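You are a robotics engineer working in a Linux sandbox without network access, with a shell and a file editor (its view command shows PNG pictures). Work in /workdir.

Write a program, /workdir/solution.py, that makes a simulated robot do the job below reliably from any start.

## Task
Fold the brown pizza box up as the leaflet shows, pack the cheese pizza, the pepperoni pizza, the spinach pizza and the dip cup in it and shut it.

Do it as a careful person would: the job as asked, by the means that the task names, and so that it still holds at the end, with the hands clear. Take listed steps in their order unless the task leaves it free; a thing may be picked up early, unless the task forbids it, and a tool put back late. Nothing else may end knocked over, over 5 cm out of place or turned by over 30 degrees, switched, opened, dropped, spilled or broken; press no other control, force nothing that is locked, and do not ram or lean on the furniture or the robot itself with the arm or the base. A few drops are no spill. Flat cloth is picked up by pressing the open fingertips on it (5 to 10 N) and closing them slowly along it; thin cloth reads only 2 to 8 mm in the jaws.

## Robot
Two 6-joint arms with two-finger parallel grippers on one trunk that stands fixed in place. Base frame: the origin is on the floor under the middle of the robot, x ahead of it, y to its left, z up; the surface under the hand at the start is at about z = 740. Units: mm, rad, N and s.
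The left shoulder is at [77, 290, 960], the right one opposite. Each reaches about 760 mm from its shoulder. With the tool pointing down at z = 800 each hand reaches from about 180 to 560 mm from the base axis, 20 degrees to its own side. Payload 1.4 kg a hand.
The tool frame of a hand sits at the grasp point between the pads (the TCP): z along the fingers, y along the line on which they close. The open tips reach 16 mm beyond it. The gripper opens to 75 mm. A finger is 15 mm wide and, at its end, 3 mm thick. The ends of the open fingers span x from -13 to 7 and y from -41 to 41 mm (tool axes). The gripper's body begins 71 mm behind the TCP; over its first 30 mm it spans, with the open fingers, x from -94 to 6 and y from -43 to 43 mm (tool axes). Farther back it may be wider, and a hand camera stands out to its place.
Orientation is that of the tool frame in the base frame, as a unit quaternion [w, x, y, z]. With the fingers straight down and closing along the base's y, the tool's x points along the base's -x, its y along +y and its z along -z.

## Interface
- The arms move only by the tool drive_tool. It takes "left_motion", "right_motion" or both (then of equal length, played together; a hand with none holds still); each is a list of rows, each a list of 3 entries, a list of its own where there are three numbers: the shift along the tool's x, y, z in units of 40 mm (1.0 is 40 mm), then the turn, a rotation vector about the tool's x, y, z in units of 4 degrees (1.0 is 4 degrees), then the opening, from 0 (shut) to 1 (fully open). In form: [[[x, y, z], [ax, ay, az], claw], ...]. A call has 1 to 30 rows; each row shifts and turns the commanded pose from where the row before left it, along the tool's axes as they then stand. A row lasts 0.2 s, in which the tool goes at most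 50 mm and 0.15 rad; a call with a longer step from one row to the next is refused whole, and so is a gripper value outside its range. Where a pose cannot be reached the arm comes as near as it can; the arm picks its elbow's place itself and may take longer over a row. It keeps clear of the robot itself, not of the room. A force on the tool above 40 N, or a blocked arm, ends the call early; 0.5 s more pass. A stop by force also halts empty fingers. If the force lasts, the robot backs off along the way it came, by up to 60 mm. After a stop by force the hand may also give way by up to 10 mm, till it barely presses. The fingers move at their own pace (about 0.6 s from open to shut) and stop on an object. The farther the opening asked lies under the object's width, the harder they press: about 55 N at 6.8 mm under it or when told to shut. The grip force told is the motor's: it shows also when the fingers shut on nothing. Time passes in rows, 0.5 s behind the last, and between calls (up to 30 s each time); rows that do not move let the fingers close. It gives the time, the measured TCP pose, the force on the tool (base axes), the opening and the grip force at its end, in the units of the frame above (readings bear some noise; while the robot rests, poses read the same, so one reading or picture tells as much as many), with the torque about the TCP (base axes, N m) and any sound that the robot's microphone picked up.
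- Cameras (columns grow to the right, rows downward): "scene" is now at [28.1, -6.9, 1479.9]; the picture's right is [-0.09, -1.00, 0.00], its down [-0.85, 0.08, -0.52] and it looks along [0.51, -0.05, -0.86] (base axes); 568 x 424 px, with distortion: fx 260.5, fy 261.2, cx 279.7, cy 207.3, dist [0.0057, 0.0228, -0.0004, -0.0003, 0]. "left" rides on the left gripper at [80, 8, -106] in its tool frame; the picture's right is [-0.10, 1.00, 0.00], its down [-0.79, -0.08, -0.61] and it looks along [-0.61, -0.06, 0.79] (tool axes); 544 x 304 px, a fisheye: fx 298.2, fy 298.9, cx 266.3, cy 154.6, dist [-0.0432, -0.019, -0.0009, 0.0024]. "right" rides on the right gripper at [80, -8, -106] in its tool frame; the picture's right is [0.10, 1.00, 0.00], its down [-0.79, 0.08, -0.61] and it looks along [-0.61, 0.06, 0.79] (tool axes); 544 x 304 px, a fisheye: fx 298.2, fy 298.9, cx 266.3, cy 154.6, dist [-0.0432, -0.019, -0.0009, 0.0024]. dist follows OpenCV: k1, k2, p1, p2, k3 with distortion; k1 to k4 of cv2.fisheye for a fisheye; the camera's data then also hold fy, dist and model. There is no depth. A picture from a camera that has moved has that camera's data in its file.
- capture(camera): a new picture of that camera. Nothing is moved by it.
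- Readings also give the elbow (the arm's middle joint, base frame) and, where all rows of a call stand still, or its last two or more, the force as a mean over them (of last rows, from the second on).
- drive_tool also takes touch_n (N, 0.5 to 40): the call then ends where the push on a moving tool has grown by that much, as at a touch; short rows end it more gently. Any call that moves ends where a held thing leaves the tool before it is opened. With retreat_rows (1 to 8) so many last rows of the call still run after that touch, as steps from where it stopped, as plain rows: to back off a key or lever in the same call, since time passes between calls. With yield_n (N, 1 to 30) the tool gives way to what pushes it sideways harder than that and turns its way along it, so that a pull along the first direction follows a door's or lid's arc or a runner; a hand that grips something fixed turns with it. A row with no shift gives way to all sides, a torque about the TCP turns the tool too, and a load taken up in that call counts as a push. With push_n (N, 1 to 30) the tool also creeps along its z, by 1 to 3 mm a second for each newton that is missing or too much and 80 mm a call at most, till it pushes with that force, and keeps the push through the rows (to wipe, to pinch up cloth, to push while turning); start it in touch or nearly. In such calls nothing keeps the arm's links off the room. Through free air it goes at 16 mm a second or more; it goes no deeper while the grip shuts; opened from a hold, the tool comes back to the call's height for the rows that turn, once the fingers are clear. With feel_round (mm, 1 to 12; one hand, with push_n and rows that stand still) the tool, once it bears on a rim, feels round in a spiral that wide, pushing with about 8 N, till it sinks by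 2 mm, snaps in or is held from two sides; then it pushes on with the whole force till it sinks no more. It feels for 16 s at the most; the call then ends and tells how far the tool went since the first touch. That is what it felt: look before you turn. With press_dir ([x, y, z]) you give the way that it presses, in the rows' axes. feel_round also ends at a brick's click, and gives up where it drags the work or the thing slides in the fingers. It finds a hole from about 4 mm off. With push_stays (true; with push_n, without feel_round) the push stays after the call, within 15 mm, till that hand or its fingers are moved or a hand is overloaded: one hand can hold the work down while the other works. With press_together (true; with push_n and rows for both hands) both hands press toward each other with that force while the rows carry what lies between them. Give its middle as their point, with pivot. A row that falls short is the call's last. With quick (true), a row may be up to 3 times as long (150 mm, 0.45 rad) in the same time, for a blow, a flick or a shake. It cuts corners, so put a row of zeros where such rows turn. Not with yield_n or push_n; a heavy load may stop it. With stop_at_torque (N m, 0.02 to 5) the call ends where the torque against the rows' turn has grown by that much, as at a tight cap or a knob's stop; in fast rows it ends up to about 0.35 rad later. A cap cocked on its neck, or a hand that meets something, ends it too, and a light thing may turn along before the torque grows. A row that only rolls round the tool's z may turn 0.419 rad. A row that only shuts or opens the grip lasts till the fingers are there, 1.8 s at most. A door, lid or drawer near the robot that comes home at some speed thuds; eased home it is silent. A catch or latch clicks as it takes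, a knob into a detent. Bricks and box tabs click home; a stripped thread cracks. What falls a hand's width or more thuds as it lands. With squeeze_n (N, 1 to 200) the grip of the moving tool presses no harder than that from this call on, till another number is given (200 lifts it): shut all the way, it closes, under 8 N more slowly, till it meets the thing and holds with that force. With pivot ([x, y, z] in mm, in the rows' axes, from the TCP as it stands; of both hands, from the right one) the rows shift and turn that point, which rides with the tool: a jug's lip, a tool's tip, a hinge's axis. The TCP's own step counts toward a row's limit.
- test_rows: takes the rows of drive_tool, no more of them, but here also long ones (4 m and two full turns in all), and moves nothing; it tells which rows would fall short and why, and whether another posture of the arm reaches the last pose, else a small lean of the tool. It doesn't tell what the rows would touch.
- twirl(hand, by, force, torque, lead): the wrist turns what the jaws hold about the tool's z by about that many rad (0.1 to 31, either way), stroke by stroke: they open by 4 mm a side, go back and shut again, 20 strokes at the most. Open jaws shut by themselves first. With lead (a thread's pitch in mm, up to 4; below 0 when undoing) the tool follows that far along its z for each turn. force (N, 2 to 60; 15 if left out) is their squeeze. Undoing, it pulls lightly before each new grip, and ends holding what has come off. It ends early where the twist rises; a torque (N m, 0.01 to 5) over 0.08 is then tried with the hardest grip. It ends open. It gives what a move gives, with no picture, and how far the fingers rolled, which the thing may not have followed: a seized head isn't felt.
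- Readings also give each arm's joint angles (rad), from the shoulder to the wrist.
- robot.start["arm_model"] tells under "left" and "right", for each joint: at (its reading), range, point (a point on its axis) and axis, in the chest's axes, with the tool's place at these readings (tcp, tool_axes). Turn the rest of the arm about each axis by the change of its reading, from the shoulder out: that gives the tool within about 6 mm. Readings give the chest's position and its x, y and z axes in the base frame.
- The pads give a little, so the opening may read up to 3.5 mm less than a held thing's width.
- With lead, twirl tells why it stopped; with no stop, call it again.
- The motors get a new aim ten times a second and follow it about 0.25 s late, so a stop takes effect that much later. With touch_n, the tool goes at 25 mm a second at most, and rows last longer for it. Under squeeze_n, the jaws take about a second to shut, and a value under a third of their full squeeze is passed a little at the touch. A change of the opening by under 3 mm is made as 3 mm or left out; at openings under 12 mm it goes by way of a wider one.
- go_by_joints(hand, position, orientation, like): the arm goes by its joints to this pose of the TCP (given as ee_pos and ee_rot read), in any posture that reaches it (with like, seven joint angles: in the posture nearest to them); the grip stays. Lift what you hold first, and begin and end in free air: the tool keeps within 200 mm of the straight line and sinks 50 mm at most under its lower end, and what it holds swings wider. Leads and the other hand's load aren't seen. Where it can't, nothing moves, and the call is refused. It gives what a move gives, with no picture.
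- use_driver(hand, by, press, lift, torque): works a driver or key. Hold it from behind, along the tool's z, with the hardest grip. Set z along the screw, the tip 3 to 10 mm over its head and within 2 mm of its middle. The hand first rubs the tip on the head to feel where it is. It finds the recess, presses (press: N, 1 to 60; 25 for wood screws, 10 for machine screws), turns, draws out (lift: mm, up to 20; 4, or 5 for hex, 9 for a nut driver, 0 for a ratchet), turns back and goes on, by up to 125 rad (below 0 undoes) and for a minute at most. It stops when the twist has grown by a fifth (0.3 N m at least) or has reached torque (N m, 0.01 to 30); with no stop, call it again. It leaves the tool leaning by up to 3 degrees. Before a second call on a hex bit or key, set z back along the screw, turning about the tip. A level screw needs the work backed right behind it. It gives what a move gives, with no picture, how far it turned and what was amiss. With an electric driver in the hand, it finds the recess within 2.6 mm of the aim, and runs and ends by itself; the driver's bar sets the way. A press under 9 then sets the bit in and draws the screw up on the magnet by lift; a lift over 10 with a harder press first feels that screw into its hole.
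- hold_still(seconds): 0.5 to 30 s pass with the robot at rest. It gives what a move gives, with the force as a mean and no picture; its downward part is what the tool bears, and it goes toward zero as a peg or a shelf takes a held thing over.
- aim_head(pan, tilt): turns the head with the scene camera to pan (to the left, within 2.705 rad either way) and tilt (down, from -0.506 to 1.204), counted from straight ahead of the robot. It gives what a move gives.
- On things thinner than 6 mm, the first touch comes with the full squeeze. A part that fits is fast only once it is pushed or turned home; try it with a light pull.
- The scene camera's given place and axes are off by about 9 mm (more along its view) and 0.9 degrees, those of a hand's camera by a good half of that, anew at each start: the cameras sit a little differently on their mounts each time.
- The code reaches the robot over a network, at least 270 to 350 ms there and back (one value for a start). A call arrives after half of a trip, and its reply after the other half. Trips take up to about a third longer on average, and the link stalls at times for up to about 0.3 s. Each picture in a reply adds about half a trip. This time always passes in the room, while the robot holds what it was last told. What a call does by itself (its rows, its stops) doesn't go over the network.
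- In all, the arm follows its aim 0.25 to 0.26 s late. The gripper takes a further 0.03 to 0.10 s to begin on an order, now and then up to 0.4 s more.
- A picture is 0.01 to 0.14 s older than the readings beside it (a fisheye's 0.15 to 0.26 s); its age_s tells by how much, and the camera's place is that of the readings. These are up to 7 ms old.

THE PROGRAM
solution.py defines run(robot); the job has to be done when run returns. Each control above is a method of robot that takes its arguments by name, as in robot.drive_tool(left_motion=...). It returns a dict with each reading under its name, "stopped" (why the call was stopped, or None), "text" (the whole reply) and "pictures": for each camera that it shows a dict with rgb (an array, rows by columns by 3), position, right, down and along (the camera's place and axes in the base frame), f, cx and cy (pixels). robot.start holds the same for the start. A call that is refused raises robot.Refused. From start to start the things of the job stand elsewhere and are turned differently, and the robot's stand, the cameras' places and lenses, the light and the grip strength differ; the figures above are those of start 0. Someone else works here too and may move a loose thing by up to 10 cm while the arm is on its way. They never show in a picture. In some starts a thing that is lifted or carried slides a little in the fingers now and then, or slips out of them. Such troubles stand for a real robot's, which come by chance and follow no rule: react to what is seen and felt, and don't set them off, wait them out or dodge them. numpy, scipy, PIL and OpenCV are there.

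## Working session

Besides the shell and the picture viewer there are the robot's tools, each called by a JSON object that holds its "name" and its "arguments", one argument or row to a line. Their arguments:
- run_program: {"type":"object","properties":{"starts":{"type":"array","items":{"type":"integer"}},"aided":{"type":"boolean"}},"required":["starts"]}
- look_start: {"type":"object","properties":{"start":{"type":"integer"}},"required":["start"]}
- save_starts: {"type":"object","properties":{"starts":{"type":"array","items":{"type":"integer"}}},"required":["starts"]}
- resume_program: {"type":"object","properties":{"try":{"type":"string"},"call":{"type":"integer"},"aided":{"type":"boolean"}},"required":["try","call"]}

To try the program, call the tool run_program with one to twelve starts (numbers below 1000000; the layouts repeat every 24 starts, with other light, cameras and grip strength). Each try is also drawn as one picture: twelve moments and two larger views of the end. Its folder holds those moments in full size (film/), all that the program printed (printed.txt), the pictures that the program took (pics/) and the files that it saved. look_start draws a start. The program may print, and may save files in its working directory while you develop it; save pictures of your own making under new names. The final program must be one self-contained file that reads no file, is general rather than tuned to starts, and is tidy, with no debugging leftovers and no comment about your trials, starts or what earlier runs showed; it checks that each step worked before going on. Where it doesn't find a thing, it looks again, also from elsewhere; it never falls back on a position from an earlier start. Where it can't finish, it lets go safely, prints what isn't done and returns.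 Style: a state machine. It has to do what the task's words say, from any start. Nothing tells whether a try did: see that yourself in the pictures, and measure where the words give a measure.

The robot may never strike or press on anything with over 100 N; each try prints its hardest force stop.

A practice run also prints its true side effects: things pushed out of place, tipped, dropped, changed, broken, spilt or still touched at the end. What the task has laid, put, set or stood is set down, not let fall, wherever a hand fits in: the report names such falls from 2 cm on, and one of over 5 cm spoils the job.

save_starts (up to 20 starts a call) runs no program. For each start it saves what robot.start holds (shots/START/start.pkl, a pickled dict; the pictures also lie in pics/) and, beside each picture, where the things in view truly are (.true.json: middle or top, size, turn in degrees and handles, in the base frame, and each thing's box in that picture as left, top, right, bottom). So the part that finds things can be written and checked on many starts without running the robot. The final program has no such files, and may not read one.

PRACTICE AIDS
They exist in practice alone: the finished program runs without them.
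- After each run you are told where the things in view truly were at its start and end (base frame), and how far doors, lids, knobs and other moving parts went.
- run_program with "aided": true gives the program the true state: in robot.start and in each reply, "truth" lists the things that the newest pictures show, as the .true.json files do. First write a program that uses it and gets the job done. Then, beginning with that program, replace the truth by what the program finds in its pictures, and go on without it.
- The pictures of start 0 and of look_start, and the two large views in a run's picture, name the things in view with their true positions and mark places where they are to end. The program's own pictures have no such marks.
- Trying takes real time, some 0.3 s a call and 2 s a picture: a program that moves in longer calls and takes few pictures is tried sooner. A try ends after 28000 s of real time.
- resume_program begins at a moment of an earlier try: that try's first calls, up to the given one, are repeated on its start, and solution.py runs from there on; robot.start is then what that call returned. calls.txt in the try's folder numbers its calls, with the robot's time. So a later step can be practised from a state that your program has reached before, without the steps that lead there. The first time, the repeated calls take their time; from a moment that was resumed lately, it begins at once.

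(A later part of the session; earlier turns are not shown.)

```bash
cd /workdir; sed -n 1,215p src/f_hands.py
```

```text
# ---------------------------------------------------------------- what the hands do

def leanings(tilts, ways=8, rolls=8):
    """Tool axes that lean from plumb by each of these tilts, all ways round and in all rolls, and the tilt of each."""
    circle = lambda n: rot(Z, np.arange(n) * 360 / n)[:, :, 0]
    pairs = [(rot(axis, tilt) @ plumb(way), tilt) for tilt in tilts for axis in circle(ways if tilt else 1) for way in circle(rolls)]
    return tuple(np.array(part) for part in zip(*pairs))


class Crease:
    """The crease of a panel, across from a point of its free edge."""
    SPRING = .026    # N mm for each degree that it is bent from its rest and each mm of its length

    def __init__(self, box, name, spot):
        _, at, out, _ = PANELS[name]
        flat = box.folded({name: 0})
        self.name, self.width = name, (spot - at) @ out
        self.foot = flat.place(name, spot - out * self.width)
        self.out, self.up = flat.ways(name)
        self.length = np.ptp(PANELS[name][3] @ np.cross(out, Z)[:2])
        self.rest = box.angles[name]

    def along(self, angle):
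        return self.out * np.cos(np.radians(angle)) + self.up * np.sin(np.radians(angle))

    def normal(self, angle):
        return self.along(angle + 90)

    def at(self, angle, radius, behind=0.):
        return self.foot + self.along(angle) * radius - self.normal(angle) * behind

    def moment(self, angle):
        """What it takes to bend it so far: it springs, and beyond a limit it also takes a set."""
        return self.SPRING * self.length * np.clip(angle - self.rest, 0, .4 * angle + 7)

    def scoop(self, sign, lean, end, hangs):
        """Strokes by which the outer finger of the open hand takes a panel up and bends it over. A panel that lies on the table is
        first pried up by friction on its edge, so that the finger can get under it."""
        def aim(angle, under, push, shift=0 * Z, bears=1):
            grip = np.interp(angle, (55, 100), (1, .45))
            tip = V(4, 37.5 * grip * sign, 16)
            point = self.at(angle, self.width) - np.interp(angle, (35, 90), (under, 12)) * Z
            point = point if angle < 90 else self.at(angle, self.width - np.interp(angle, (90, 120), (12, 16)), 1.5)
            level = np.interp(angle, (35, 60, 120, 145, 170), (push, *bend * V(1, 1, .55, .1)))
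            level *= np.clip((angle - self.rest + 10) / 50, 0, 1) if self.rest > 30 else 1
            force = Z * np.interp(angle, (0, 10, 45, 100, 130, 170), (3, 8, 7, 0, -.9 * bend, -1.6 * bend)) - self.out * level
            force = force * bears if point[2] > TABLE + .5 or hangs else V(*force[:2] * bears, -7)
            return Aim(point + shift, rot(self.out, lean) @ plumb(self.out, sign * Y, tip), grip, tip, force, springy=angle > 65)

        strokes, start, bend = [], max(self.rest, 0), 1.8 * self.length / self.width
        if start < 6 and not hangs:
            strokes = [[aim(0, 1.5, 0, 8 * self.out, 0)], [aim(0, 1.5, 6), aim(0, 1.5, 20)],
                       [aim(angle, 1.5, 20) for angle in range(5, 31, 5)] + [aim(25, 1.5, 10), aim(20, 1.5, 4), aim(18, 1.5, 0, 10 * self.out, 0)]]
            start = 9
        under = 8 if hangs else min(1.5 + self.width * np.sin(np.radians(start)), 12)
        marks = [start] + [mark for mark in (40, 76, 96, 114, 132, 150) if start + 15 < mark < end - 8] + [end]
        arcs = [[aim(angle, under, 10) for angle in np.linspace(a, b, int((b - a) / 6) + 2)[1:]] for a, b in zip(marks, marks[1:])]
        back = np.linspace(end, .6 * end - 18, 6)
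        return [*strokes, [aim(start, under, 0, (8 + start / 10) * self.out, 0)], [aim(start, under, 10)], *arcs,
                [aim(angle, 12, 0, bears=max(1 - k / 3, 0)) for k, angle in enumerate(back)] + [aim(back[-1], 12, 0, 5 * self.out + 25 * Z, 0)]]

    def roll(self, sign, lean, end, rest):
        """Strokes by which a hand takes an upright ear loosely between its fingers, from above, and rolls it round its crease."""
        down = np.cross(self.out, self.up) * -np.sign(np.cross(self.out, self.up)[2])

        def aim(angle, grip=.2, pushes=1):
            R = lean @ frame(down, sign * self.along(angle))
            play = max(6 - 10 * abs(R[:, 2] @ self.normal(angle)) / (R[:, 2] @ down), 0)
            return Aim(self.at(angle, 38, -play * pushes) + 9.5 * down, R, grip, V(2, 0, 6))

        way = [aim(angle) for angle in np.linspace(self.rest, end, 20)[1:]]
        way[-1] = way[-1].but(force=self.normal(end) * self.moment(end) / 38)
        return [[aim(self.rest, .5, 0)], [aim(self.rest, .2, 0)], way,
                [aim(angle, .2, 0) for angle in np.linspace(end, rest, 8)] + [aim(rest, .35, 0), aim(rest, .35, 0).shifted(-35 * down)]]


class Front(Crease):
    """The front wall, the wall top and the inner wall, which roll up together. The curl is the sum of the upper two creases."""
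    SPRING, INNER = .04, 44.2

    def __init__(self, box, x):
        super().__init__(box, 'front wall', V(x, -144.5, 0))
        self.curl = box.angles['wall top'] + box.angles['inner wall']

    def touch(self, wall, curl, radius, behind=0.):
        """A point of the inner wall, and the force there that holds all three creases so."""
        top = 3.5 * self.along(wall + np.clip(curl - 10, curl / 2, 96))
        knee = self.at(wall, self.width) + top
        point = knee + top + radius * self.along(wall + curl) - behind * self.normal(wall + curl)
        levers = np.cross(np.cross(self.out, self.up), [point - self.foot, point - knee])
        moments = self.moment(wall), np.interp(curl - self.curl, (0, 24, 100), (0, 170, 250))
        return point, levers.T @ np.linalg.solve(levers @ levers.T + 30 * np.eye(2), moments)

    def scoop(self, sign, lean):
        """Strokes by which the outer finger of the open hand pries the edge up, gets under it and bends all three creases."""
        def aim(wall, curl, under, push, shift=0 * Z, bears=1):
            grip = np.interp(wall + curl, (70, 130), (1, .45))
            tip = V(4, 37.5 * grip * sign, 16)
            point, force = self.touch(wall, curl, self.INNER) if wall + curl < 90 else self.touch(wall, curl, self.INNER - 12, 1.5)
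            force = force - np.interp(wall, (20, 50), (push, 0)) * unit(point - self.foot) + np.interp(wall, (30, 55), (5, 0)) * Z
            point = point - np.interp(wall + curl, (40, 89, 90), (under, max(under, 12 * (under > 2)), 0)) * Z
            force = force * bears if point[2] > TABLE + .5 else V(*force[:2] * bears, -7)
            return Aim(point + shift, rot(self.out, lean) @ plumb(self.out, sign * Y, tip), grip, tip, force)

        strokes, wall, curl = [], self.rest, self.curl
        if wall < 5:
            beside, grasp = aim(0, 0, 1.5, 0, 8 * self.out, 0), [aim(0, 0, 1.5, 11)]
            pry = lambda *pairs: [aim(0, 0, 1.5, 7)] + [aim(a, .9 * a, 1.5, push) for a, push in pairs]
            strokes = [[beside], grasp, pry((2, 5), (4, 5), (7, 5), (4, 4), (2, 2)) + [aim(1, 1, 1.5, 0, 3 * self.out, 0), beside], grasp,
                       pry(*((a, 5) for a in (2, 4, 7, 10, 14, 18, 22, 26, 30)), (22, 3), (15, 1)) + [aim(12, 8, 1.5, 0, 6 * self.out, 0)]]
            wall, curl = 8, 2
        way = [(a, np.interp(a, (wall, 45, 90), (curl, max(curl, 36), 66))) for a in np.arange(90, wall + 2, -5)[::-1]] + [(90, c) for c in range(72, 103, 6)]
        arc = [aim(a, c, 12, 2) for a, c in way]
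        back = [aim(a, c, 12, 0, bears=max(1 - k / 4, 0)) for k, (a, c) in enumerate(np.linspace(way[-1], (45, 42), 7))]
        return [*strokes, [aim(wall, curl, 12, 0, 9 * self.out, 0)], [aim(wall, curl, 12, 3)], arc[:5], arc[5:-6], arc[-6:], back + [back[-1].shifted(8 * self.out + 25 * Z)]]

    def tuck(self, sign, lean):
        """Strokes by which one finger curls the inner wall over and down, while the other comes to bear on the front wall's top.
        The jaws shut aslant, which lifts the inner wall, so that its tabs slide over the floor and do not jam."""
        corner = self.at(90, self.width + .5, 1.5)

        def aim(wall, curl, behind=1.5):
            point, force = self.touch(wall, curl, 33, behind)
            R = rot(np.cross(Z, self.out), -np.interp(curl, (80, 130), (0, 17))) @ rot(self.out, lean) @ plumb(np.cross(self.out, Z) * sign)
            grip = (54 if curl <= 90 else (point - corner) @ R[:, 1] * sign + np.interp(curl, (115, 145), (14, 0))) / 75
            tip = V(4, (37.5 * grip + np.interp(wall + curl, (150, 180), (3, 0))) * sign, 16)
            force = force if curl < 100 else -np.interp(curl, (120, 145), (1, 4)) * self.out - np.interp(curl, (125, 145), (8, 13)) * Z
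            return Aim(point, R, grip, tip, force)

        way = [(a, np.interp(a, (self.rest, 90), (self.curl, max(self.curl, 78)))) for a in np.linspace(self.rest, 90, 9)]
        last = aim(90, 155).by_tip(TIPS).but(force=-4 * self.out - 6 * Z, squeeze=45)
        shut = last.shifted(7 * sign * -last.R[:, 1], grip=0., force=-5 * self.out - 12 * Z)
        seated = shut.shifted(4 * self.out + Z, R=rot(np.cross(self.out, Z), 10) @ shut.R, force=-3 * self.out - 18 * Z)
        away = seated.but(grip=.5, force=0 * Z)
        return [[aim(*way[0], 14).but(force=0 * Z)], [aim(*pair) for pair in way], [aim(90, c) for c in range(int(way[-1][1]) + 6, 121, 6)],
                [aim(90, c) for c in range(125, 156, 5)], [last, last.towards(shut, .5)] + [shut] * 8, [seated] * 4,
                [seated.but(squeeze=13)] * 6, [seated.but(squeeze=8)] * 6, [away] * 3 + [away.shifted(-38 * away.R[:, 2])]]


class Lid(Crease):
    """The back wall and the lid, which rise together, and the flap at their end. The slope is the sum of the first two creases."""
    LENGTH, FLAP = 183.3, 39.3

    def __init__(self, box):
        super().__init__(box, 'back wall', V(0, 144.4, 0))
        self.slope, self.flap = self.rest + box.angles['lid'], box.angles['flap']
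        self.hinge = np.cross(self.out, Z)

    def touch(self, wall, slope, radius, behind=0.):
        return self.at(wall, self.width) + radius * self.along(slope) - behind * self.normal(slope)

    def push(self, sign, lean, wall, slope, radius, tilt, grip=0., off=0.):
        """The aim of a hand whose leading finger pushes on the lid's outside."""
        R = rot(self.out, lean) @ rot(self.hinge, -tilt) @ plumb(self.out, sign * Y)
        force = self.normal(slope) * np.interp(slope, (self.slope, 115, 180), (0, 170, 230)) / radius
        return Aim(self.touch(wall, slope, radius, 2 + off), R, grip, V(2, -sign * (37.5 * grip + 2), 16), force)

    def lift(self, sign, lean):
        """Strokes by which a hand lifts the lid by its flap, so that it stays off the table, then gets under it
        and brings the back wall upright."""
        def pinch(slope, grip=0., off=0.):
            along = self.along(slope + self.flap)
            R = rot(self.normal(slope + self.flap), lean) @ frame(-along, sign * self.hinge)
            return Aim(self.touch(.4 * slope, slope, self.LENGTH) + (self.FLAP - 17 + off) * along, R, grip, squeeze=14)

        def aim(slope):
            radius, tilt = np.interp(slope, (55, 100), (163, 55)), np.interp(slope, (30, 70), (38, 62))
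            under = (self.LENGTH - radius) * np.tan(np.radians(max(102 - tilt - slope, 0)))
            return self.push(self.roll_of(pinch(0)), 0, np.interp(slope, (0, 70, 115), (0, 42, 90)), slope, radius, tilt, off=min(under, 25))

        start, first = max(self.slope, 0), aim(11).but(force=0 * Z)
        strokes = [[pinch(start, .6, 30), pinch(start, .6)], [pinch(start)] * 4, [pinch(slope) for slope in np.linspace(start, 58, 12)[1:]],
                   [pinch(slope) for slope in (46, 34, 22)] + [pinch(20, .5)] * 2 + [pinch(20, .5, 35)]]
        back = [aim(slope).but(force=0 * Z) for slope in (105, 90, 75)]
        return [*strokes * (self.slope < 14), [first.shifted(60 * self.out + 130 * Z), first.shifted(60 * self.out), first],
                *([aim(slope) for slope in np.linspace(a, b, 7)[1:]] for a, b in ((11, 40), (40, 80), (80, 118))),
                back + [back[-1].shifted(110 * self.out + 50 * Z)]]

    def roll_of(self, aim):
        return np.sign(aim.R[:, 1] @ self.out)

    def lower(self, sign, lean, slope):
        """The aim of an open hand whose one finger pushes the lid over, near its crease, so that the back wall is upright
        before the wings get to the ears. The other finger comes to stand behind the back wall."""
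        tilt = np.interp(slope, (75, 120, 140, 156, 172), (62, 50, 42, 34, 21))
        return self.push(sign, lean, np.interp(slope, (self.slope, 115), (self.rest, 90)), slope, 55, tilt, .88)

    def slope_at(self, point):
        """The lid's slope under a fingertip that pushes on it."""
        lever = point - self.at(90, self.width)
        return np.degrees(np.arctan2(lever @ Z, lever @ self.out) % (2 * np.pi) + 1 / norm(lever))

    def guide(self, before, height, push=0., tilt=-1.):
        """The aim of open fingers whose sides make a steep ramp for the flap's edge, so far before the lid's crease and so high."""
        point = self.foot - before * self.out + (height - CARD / 2) * Z
        return Aim(point, frame(rot(self.hinge, tilt) @ -Z, self.out), .9, V(6, 0, 15), push * self.out)


class Hands(Rig):
    """Looks, presses and folds."""
    AXES, TILTS = leanings((0, 15, 30, 42, 54))

    def stances(self, hand, points, costs, obstacles, avoid=None, limit=50., grip=0.):
        """The cost and the aim of the best way for the fingertips to stand on one of the points, clear of the obstacles
        and of the other arm's balls to avoid. Open fingers both stand."""
        level = abs(self.AXES[:, 2, 1]) * grip < .01
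        R, tilts = self.AXES[level], self.TILTS[level]
        q = hand.joints(points[:, None], R, TIPS).reshape(-1, 6)
        cost = (costs[:, None] + (tilts / 30) ** 2).ravel() + np.maximum(22 - slack(q), 0) / 8
        order = np.argsort(cost)[:(slack(q) > 6).sum()]
        best = limit, None
        for part in np.array_split(order, len(order) // 200 + 1):
            if not len(part) or cost[part[0]] > best[0]:
```

```bash
cd /workdir; sed -n 216,430p src/f_hands.py
```

```text
                break
            gaps = self.clearance(hand, q[part], grip, obstacles) + 2
            if avoid is not None:
                gaps = np.minimum(gaps, gap(hand.balls(q[part], grip, GUARD), avoid) - 14)
            total = cost[part] + np.where(gaps > 2, np.maximum(20 - gaps, 0) / 8, np.inf)
            point, axes = divmod(part[total.argmin()], len(R))
            best = min(best, (total.min(), Aim(points[point], R[axes], grip)), key=lambda pair: pair[0])
        return best

    def land(self, hand, aim, depth=15.):
        """Comes down on the surface that lies about at the aim. Tells whether it is there."""
        self.move(hand, aim.shifted(5 * Z), speed=10)
        free = hand.force[2]
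        for down in np.arange(1, depth, 1.7):
            self.move(hand, aim.shifted(-down * Z), speed=3)
            if hand.force[2] > np.clip(free + 3, 4.5, 6):
                self.felt(hand, aim.point[2] - .5)
                return True
        return False

    def press(self, hand, aim, force):
        """Presses the shut fingertips on the card."""
        self.travel(hand, aim.shifted(16 * Z))
        if not self.land(hand, aim):
            raise Trouble('nothing is felt under the fingertips')
        for share in (.6, 1, 1):
            self.move(hand, hand.aim.but(point=V(*hand.aim.point[:2], hand.now().point[2]), force=-Z * force * share), still=2)

    def expect_box(self):
        """Makes sure that nobody has moved the box since it was last looked at."""
        if self.whereabouts(self.view(), [self.box], 130):
            raise Trouble('the box is not where it was')

    def whereabouts(self, view, guesses, span):
        """The box's rough place if a view shows it away from where it is thought to be, else None."""
        box = Plan(view).search([guess.moved(*guess.centre[:2], guess.yaw + turn) for guess in guesses for turn in range(-48, 49, 3)], span)
        if self.box: say('whereabouts', (box.centre - self.box.centre)[:2], box.yaw - self.box.yaw)
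        return box if not self.box or norm(box.centre - self.box.centre) > 12 or abs(box.yaw - self.box.yaw) > 5 else None

    def let_up(self, *hands):
        """Ends a press without dragging the card."""
        self.follow({hand: [hand.aim.shifted(4 * Z, force=0 * Z), hand.aim.shifted(30 * Z, force=0 * Z)] for hand in hands}, speed=9)

    def bearing(self, stance, aims):
        """The aims of a working hand and of the other, which presses the card down and bears against it.
        The level part of each force is turned toward that other hand, so that the box does not swing round."""
        pairs = []
        for aim in aims:
            level, toward = aim.force * [1, 1, 0], unit((stance.point - aim.point) * [1, 1, 0])
            if not stance.grip and level @ toward > .8 * norm(level) > 0:
                level = toward * (level @ level) / (level @ toward)
            pairs.append((aim.but(force=level + aim.force[2] * Z), stance.but(force=stance.force[2] * Z - .6 * level)))
        return zip(*pairs)

    def work(self, hand, aims, **options):
        holder = self.other(hand)
        self.follow(dict(zip((hand, holder), self.bearing(holder.aim, aims))), **options)

    def viewpoints(self, hand, targets, distances):
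        """Aims from which the hand's camera sees one of the targets just ahead of the open fingers, and their joints."""
        R = self.AXES[self.TILTS < 45][:, None, None]
        offset = hand.mount[0] - TIPS + V(-.44, 0, .9) * V(*distances)[:, None]
        points = np.array(targets)[:, None] - apply(R, offset)
        R = np.broadcast_to(R, (*points.shape, 3)).reshape(-1, 3, 3)
        points = points.reshape(-1, 3)
        q, other = hand.joints(points, R, TIPS), self.other(hand)
        good = np.flatnonzero((slack(q) > 8) & (points[:, 2] > TABLE + 75))
        good = good[(self.clearance(hand, q[good], 1, self.obstacles()) > 25)
                    & (gap(hand.balls(q[good], 1, GUARD), other.balls(other.sent, other.aim.grip, GUARD)) > 25)]
        return [Aim(points[i], R[i], 1.) for i in good], q[good]

    def look_from(self, hand, aim):
        self.travel(hand, aim)
        self.move(hand, aim, still=2)
        return self.view(hand)

    def vantage(self, names):
        """The hand and the aim from which the edges best show how these creases stand."""
        box, options = self.box, []
        wanted = box.CUT & box.carried(names[:1])
        motions = np.array([box.folded({name: box.angles[name] + 1}).rim[0] - box.rim[0] for name in names])
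        for hand in self.hands:
            for aim in self.viewpoints(hand, [box.rim[0][wanted].mean(0)], (250,))[0]:
                view = hand.lens
                view.p, view.R = aim.point + aim.R @ (hand.mount[0] - TIPS), aim.R @ hand.mount[1]
                index, point, across, backed = view.outline(box, wanted)
                shifts = ((view.project(point + motions[:, index]) - view.project(point)) * across).sum(-1) * np.where(backed, .7, 1)
                options.append((np.linalg.slogdet(shifts @ shifts.T + np.eye(len(names)))[1] / len(names) - abs(hand.command(aim) - hand.q).max() / 5, hand, aim))
        for _, hand, aim in sorted(options, key=lambda option: -option[0])[:20]:
            if self.route(hand, aim)[2] > 5:
                return hand, aim
        raise Trouble('no hand can get a view of the box')

    def calibrate(self, hand, looks=6):
        """Looks at the flat blank from the postures that tell most about the arm's errors."""
        first, shifts, good = 12 * self.hands.index(hand), [], 0
        aims, q = self.viewpoints(hand, [self.box.at(x, y) for x in (-50, 50) for y in (-110, 0, 120, 250)], (230, 290))
        for _ in range(looks + 4):
            doubt = self.doubt[first:first + 6, first:first + 6]
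            turns = np.array([hand.arm.jacobian(joints, aim.point) for joints, aim in zip(q, aims)]) * np.repeat([1 / 70, 3], 3)[:, None]
            gain = np.linalg.slogdet(np.eye(6) + turns @ doubt @ turns.transpose(0, 2, 1))[1] - .25 * abs(q - hand.q).max(1)
            choice = gain.argmax()
            view = self.look_from(hand, aims.pop(choice))
            q = np.delete(q, choice, 0)
            shift = hand.camera_shift(view)
            if shift is not None:
                shifts.append(shift)
                hand.shift = np.median(shifts, 0)
                hand.place_camera(view)
            good += self.fit(view)
            if good == looks:
                return
        raise Trouble(f'the {hand.name} camera does not find the blank')

    def drag(self, goal, spots):
        """Slides the box to the goal with both hands pressed on it, each on one of its flat spots."""
        box, stance, avoid = self.box, {}, None
        way = [box.moved(*(box.centre + (goal.centre - box.centre) * share)[:2], box.yaw + (goal.yaw - box.yaw) * share)
               for share in np.linspace(0, 1, 7)]
        for hand, flat in zip(self.hands[::-box.lid_side], spots):
            ends = np.array([[end.at(x, y, CARD) for x, y in flat] for end in (box, goal)])
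            reach = norm((ends - hand.arm.base)[..., :2])
            costs = np.maximum(reach - 430, 0).sum(0) / 40 + np.where(ends[..., 0].min(0) < self.table_edge + 20, 99, 0)
            _, aim = self.stances(hand, ends[0], costs, self.obstacles(), avoid)
            if aim is None:
                raise Trouble('no place to press on the box')
            spot = (aim.point - box.centre) @ box.axes
            stance[hand] = spot, aim
            avoid = hand.sweep([aim.but(point=step.at(*spot)) for step in way])
        for hand, (_, aim) in stance.items():
            self.press(hand, aim, 10)
        plans = {}
        for hand, (spot, _) in stance.items():
            points = [hand.aim.point + step.at(*spot) - box.at(*spot) for step in way]
            pulls = 4.3 * unit(np.gradient(points, axis=0))
            plans[hand] = [hand.aim.but(point=point, force=pull - 10 * Z) for point, pull in zip(points, pulls)]
        self.box = goal
        self.unsettle(10, 2.5)
        self.follow(plans, speed=8, still=2)
        for _ in range(2):
            lags = {hand: (aims[-1].point - hand.now().point) * [1, 1, 0] for hand, aims in plans.items()}
            self.follow({hand: [hand.aim.shifted(lag + 4 * unit(lag))] for hand, lag in lags.items()}, speed=6, still=2)
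        self.follow({hand: [hand.aim.but(point=hand.now().point, force=-10 * Z)] for hand in plans}, speed=8)
        self.let_up(*self.hands)

    def brace(self, worker, aims, spots, boxes, limit, grip):
        """The cost and the aim of the best press for the other hand while the worker goes through its aims.
        Shut fingertips have to stand in the line of the push."""
        points = np.array([self.box.at(x, y, CARD) for x, y in spots])
        start = max(aims, key=lambda aim: norm(aim.force[:2]))
        off_line = np.degrees(np.arccos(np.clip(unit((points - start.point)[:, :2]) @ unit(start.force[:2]), -1, 1))) * (not grip)
        costs = (off_line / 16) ** 2 + norm(points - start.point) / 150
        costs[(points[:, 0] < self.table_edge + 15 + 35 * grip) | (off_line > 33)] = np.inf
        hands, (centres, radii) = (worker, self.other(worker)), worker.sweep(aims)
        for margin in (0, 8, 16, 30):
            cost, stance = self.stances(hands[1], points, costs, self.obstacles(*boxes), (centres, radii + margin), limit, grip)
            if not stance or min(gap(*(hand.balls(hand.command(aim), aim.grip, GUARD) for hand, aim in zip(hands, pair)))
                                 for pair in zip(*self.bearing(stance.but(force=-25 * Z), aims))) > 13:
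                return cost, stance
        return limit, None

    def strain(self, hand, aims):
        """How awkward these aims are for a hand; endless where it cannot go through them."""
        q = np.array([hand.joints(aim.point, aim.R, aim.tip) for aim in aims])
        if slack(q).min() < 2 or min(slack(hand.command(aim)) for aim in aims) < -3:
            return np.inf
        grips, loose = np.array([aim.grip for aim in aims]), self.obstacles(None)
        room = min(self.clearance(hand, q, grips, loose).min(), gap(hand.ends(q, grips), loose).min() - 3)
        return np.inf if room < -1 else max(20 - slack(q).min(), 0) / 8 + max(6 - room, 0) / 4

    def team(self, options, spots, boxes, grip=0.):
        """Of the options (cost, hand, parts of its aims), the best together with a press of the other hand on one of the spots."""
        best = 20., None
        options = [(cost + self.strain(hand, sum(parts, [])[::2]), hand, parts) for cost, hand, parts in options]
        for cost, hand, parts in sorted(options, key=lambda option: option[0])[:16]:
            if cost + 1 < best[0]:
                aims = sum((part[::-3] for part in parts), [parts[0][0], parts[0][0].shifted(25 * Z)])
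                more, stance = self.brace(hand, aims, spots, boxes, best[0] - cost, grip)
                if stance:
                    best = cost + more, (hand, parts, stance)
        if best[1] is None:
            raise NoRoom('the two hands find no room')
        hand, parts, stance = best[1]
        say('team', round(best[0], 1), hand.name, (parts[0][0].point - self.box.centre) @ self.box.axes, parts[0][0].R[:, 2].round(2).tolist(), 'holder', (stance.point - self.box.centre) @ self.box.axes, stance.R[:, 2].round(2).tolist())
        return best[1]

    def bend(self, hand, strokes, stance, press, dwell):
        """One hand presses the card down; the other makes its strokes on a panel, and dwells before the last, which lets it go."""
        holder, first, offset, stiffness = self.other(hand), strokes[0][0].but(force=0 * Z), 0 * Z, 1.
        self.park(hand)
        self.unsettle(3, 1)
        self.press(holder, stance, press)
        self.expect_box()
        self.travel(hand, first.shifted(22 * Z))
        if strokes[0][0].force[2] < 0 and self.land(hand, first):
            offset = (hand.now(first.tip).point[2] - TABLE) * Z
        for stroke in strokes[:-1]:
            self.work(hand, [aim.shifted(offset, force=aim.force * (stiffness if aim.springy else 1)) for aim in stroke], speed=5, squeeze_n=stroke[-1].squeeze)
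            push = hand.aim.force * [1, 1, 0]
            if stroke[-1].springy and norm(push) > 4:
                stiffness = np.clip(stiffness * (hand.load() @ push) / (push @ push), .6, 1.7)
            peek(hand, 'stroke')
            if (hand.now(hand.aim.tip).point - hand.aim.point) @ unit(push) > 20:
                self.work(hand, [hand.aim.but(force=0 * Z)], speed=10)
                raise Trouble('the finger has slipped off the card')
        peek(hand, 'over', 0)
        self.wait(dwell)
        self.work(hand, strokes[-1], speed=10, squeeze_n=strokes[-1][-1].squeeze)
        self.assume()
        self.park(hand)
        self.let_up(holder)
```

```bash
cd /workdir; cat src/f_pack.py
```

```text
class Packer(Hands):
    """Also carries the things into the box and shuts it."""
    SQUEEZE = 3.2

    def things_in(self, view):
        """The foot of each thing that a view shows on the table, on a board or in the box."""
        feet = {}
        for thing, tops in sightings(view).items():
            for top in tops[::-1]:
                if top[0] > self.table_edge - 60 and self.before_leaflet(top) > -10:
                    ground = TABLE + (CARD if self.box.holds(top) else BOARD)
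                    feet[thing] = view.p + (top - view.p) * (ground + thing.level - view.p[2]) / (top[2] - view.p[2]) - thing.level * Z
        return feet

    def seek(self, thing):
        """Looks for a thing with the hands' cameras, in the box and all over the table."""
        spots = [(hand, V(x, y * hand.arm.side, TABLE)) for x, y in ((420, 90), (400, 420), (620, 420), (500, 620), (560, 200)) for hand in self.hands]
        for hand, spot in spots:
            self.park(self.other(hand))
            aims = sorted(self.viewpoints(hand, [spot], (330,))[0], key=lambda aim: (aim.R @ hand.mount[1])[2, 2])
            aim = next((aim for aim in aims[:12] if self.route(hand, aim)[2] > 5), None)
            feet = self.things_in(self.look_from(hand, aim)) if aim else {}
            if thing in feet:
                return feet[thing]
        raise Trouble(f'the {thing.name} is not found')

    def side_grips(self, hand, middles, tilt, grip, obstacles):
        """The cost and the aim of the best way to hold something at one of these middles by its sides, with the tool tilted so."""
        turns = np.arange(-105, 106, 15)
        headings = np.degrees(np.arctan2(*(middles - hand.arm.base).T[1::-1]))[:, None] + turns
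        R = rot(Z, headings) @ rot(Y, -tilt) @ frame(-Z, -X)
        q, gaps = hand.joints(middles[:, None], R, PADS), []
        for up in (0, 35, 70):
            above = hand.joints(middles[:, None] + up * Z, R, PADS)
            gaps.append(self.clearance(hand, np.nan_to_num(above), grip, obstacles))
        gaps = np.min(gaps, 0)
        costs = np.where((gaps > 1) & (slack(q) > 2), np.maximum(16 - gaps, 0) / 3 + np.maximum(15 - slack(q), 0) / 6 + (turns / 70) ** 2, np.inf)
        return [(row.min(), Aim(middle, axes[row.argmin()], grip, PADS)) for row, middle, axes in zip(costs, middles, R)]

    def plan_transfer(self, thing, foot, tilts=(0, 12, 22, 30, 36, 42, 47, 51, 54)):
        """The best hand with its aims for taking a thing up and for setting it down in a free corner of the box."""
        obstacles, best = self.obstacles(), (np.inf,)
        spots = [self.box.at(x, y, CARD) for x in (-41, 41) for y in (-37, 41)]
        spots = np.array([spot for spot in spots if all(norm(spot - other) > 58 for other in self.feet.values())]).reshape(-1, 3)
        for hand, tilt in itertools.product(self.hands, tilts):
            (cost, pick), = self.side_grips(hand, foot[None] + 10.5 * Z, tilt, 1., obstacles)
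            if cost < np.inf:
                for more, place in self.side_grips(hand, spots + 12.5 * Z, tilt, (thing.width + 9) / 75, obstacles):
                    more += 3 * ((place.point - self.box.centre)[1] * hand.arm.side < 0)
                    best = min(best, (cost + more + (tilt / 25) ** 2, hand, pick, place, tilt), key=lambda option: option[0])
        if best[0] == np.inf:
            raise Trouble(f'the {thing.name} cannot be taken into the box')
        say('transfer', thing.name, round(best[0], 1), best[1].name, best[4], (best[3].point - self.box.centre) @ self.box.axes, best[2].R[:, 0].round(2), best[3].R[:, 0].round(2))
        return best[1:4]

    def approach(self, thing, foot):
        """Brings a hand before the thing and finds it with that hand's camera. Gives the plan for it."""
        for _ in range(3):
            hand, pick, place = self.plan_transfer(thing, foot)
            self.park(self.other(hand))
            view = self.look_from(hand, pick.shifted(-70 * pick.R[:, 2] + 10 * Z))
            tops = sightings(view, foot[2] - TABLE + thing.level)[thing]
            seen = next((seen for top in tops[:3] if (seen := locate(view, thing, top)) is not None), None)
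            if seen is None:
                break
            foot, moved = seen, norm(seen - foot)
            say('seen', thing.name, foot, 'moved', moved, truly(thing))
            pick = pick.but(point=foot + 10.5 * Z)
            if moved < 30 and slack(hand.command(pick)) > 1:
                return hand, pick, place
        raise Trouble(f'the {thing.name} is not found')

    def take(self, hand, thing, pick):
        """Shuts the fingers gently on the thing and lifts it."""
        self.move(hand, pick.shifted(-35 * pick.R[:, 2] + 2 * Z), speed=15, still=2)
        self.settle(hand, pick)
        for _ in range(4):
            width = hand.width
            self.move(hand, hand.aim.but(grip=0.), still=3, squeeze_n=self.SQUEEZE)
            if width - hand.width < 1 or abs(hand.width - thing.width + 1) < 2:
                break
        say('width', hand.width)
        if not -6 < hand.width - thing.width < 3:
            raise Trouble(f'the fingers have missed the {thing.name}')
        hand.cargo = thing

    def settle(self, hand, aim):
        """Goes to an aim, and makes up for what the arm falls short by."""
        self.move(hand, aim.shifted(4 * Z), speed=7, still=2)
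        lag = aim.point + 4 * Z - hand.now(aim.tip).point
        self.move(hand, aim.shifted(np.clip(lag, -5, 5) * [.6, .6, 1]), speed=3, still=2)

    def set_down(self, hand, place):
        """Lowers the thing till it all but stands, lets it go and rises."""
        self.settle(hand, place.but(grip=0.))
        hand.cargo = None
        self.move(hand, hand.aim.but(grip=place.grip), still=4)
        self.move(hand, hand.aim.shifted(55 * Z), speed=10, squeeze_n=25)

    def transfer(self, thing, foot):
        self.feet.pop(thing, None)
        hand, pick, place = self.approach(thing, foot)
        self.take(hand, thing, pick)
        try:
            self.move(hand, hand.aim.shifted(20 * Z), speed=6)
            self.travel(hand, place.shifted(25 * Z, grip=0.))
        except Trouble:
            if hand.width > thing.width - 6:
                self.travel(hand, pick.shifted(25 * Z, grip=0.))
                self.set_down(hand, pick)
            raise
        if hand.width < thing.width - 6:
            raise Trouble(f'the {thing.name} has slipped out of the fingers')
        self.set_down(hand, place)
        self.feet[thing] = place.point - 12.5 * Z

    def press_down(self, hand, top):
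        """Presses the lid flush and holds it till its creases have settled."""
        self.move(hand, top.shifted(8 * Z, force=-2 * Z), top.but(force=-4 * Z), speed=5, still=2)
        peek(hand, 'press', 0)
        self.wait(10)

    def shut(self):
        """One hand lowers the lid. The other keeps the box from sliding, then pushes the flap in and holds it there."""
        pusher, guide = self.hands[::self.box.lid_side]
        lid = Lid(self.box)
        style = min(itertools.product((1, -1), (0, -12, 12)), key=lambda style: self.strain(pusher, [lid.lower(*style, a) for a in (lid.slope, 110, 170)]))
        aims = [lid.lower(*style, slope) for slope in np.linspace(lid.slope, 165, 23)]
        stop = lid.guide(197, 36, 0, 20)

        def slope():
            return lid.slope_at(pusher.now(pusher.aim.tip).point)

        def together(guided, held):
            self.follow({guide: guided, pusher: [held.but(force=held.force[2] * Z - aim.force) for aim in guided]}, speed=4, still=2, squeeze_n=25)

        self.travel(guide, lid.guide(220, 36, 0, 20))
        self.travel(pusher, aims[0].shifted(130 * lid.out))
        self.expect_box()
        self.unsettle(5, 1.5)
        self.follow({pusher: [aims[0].shifted(15 * lid.out)], guide: [stop]})
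        self.follow({pusher: aims, guide: [stop.but(force=-aim.force * [1, 1, 0]) for aim in aims]}, speed=8, still=2)
        for _ in range(4):
            say('slope', slope())
            if slope() < 163.5:
                self.move(pusher, pusher.aim.shifted(-(165.5 - slope()) * .8 * Z), speed=3, still=2)
        self.move(guide, lid.guide(212, 36, 0, 20), lid.guide(218, 62), speed=6, still=2)
        peek(guide, 'beside', 0)
        together([lid.guide(204, 62), lid.guide(192, 62, 3), lid.guide(179, 62, 6)], pusher.aim)
        peek(guide, 'tuck', 0); say('slope', slope())
        ramp, down = lid.guide(180, 53, 6), lid.lower(*style, 173)
        down = down.but(force=down.force - 5 * Z)
        together([ramp], down)
        peek(guide, 'down', 0); say('slope', slope())
        for _ in range(4):
            if slope() < 175:
                together([ramp.but(grip=.2)] * 3 + [ramp] * 3, down)
                peek(guide, 'rub', 0); say('slope', slope())
        inside = slope() > 173 and (guide.now(ramp.tip).point - ramp.point) @ lid.out > -9
        together([ramp.shifted(4 * Z, force=0 * Z), ramp.shifted(4 * Z - 25 * lid.out, force=0 * Z)], down)
        peek(guide, 'free', 0); say('slope', slope(), inside)
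        if inside:
            top = lid.guide(166, 50.5)
            self.move(guide, guide.aim.shifted(40 * Z), top.shifted(40 * Z), speed=12)
            self.press_down(guide, top)
        back = [lid.lower(*style, a).but(force=0 * Z) for a in ((170, 160) if inside else (160, 140, 120, 100, 75))]
        self.move(pusher, *back, back[-1].shifted(60 * lid.out + 30 * Z), speed=8)
        self.let_up(guide)
        self.assume()
```

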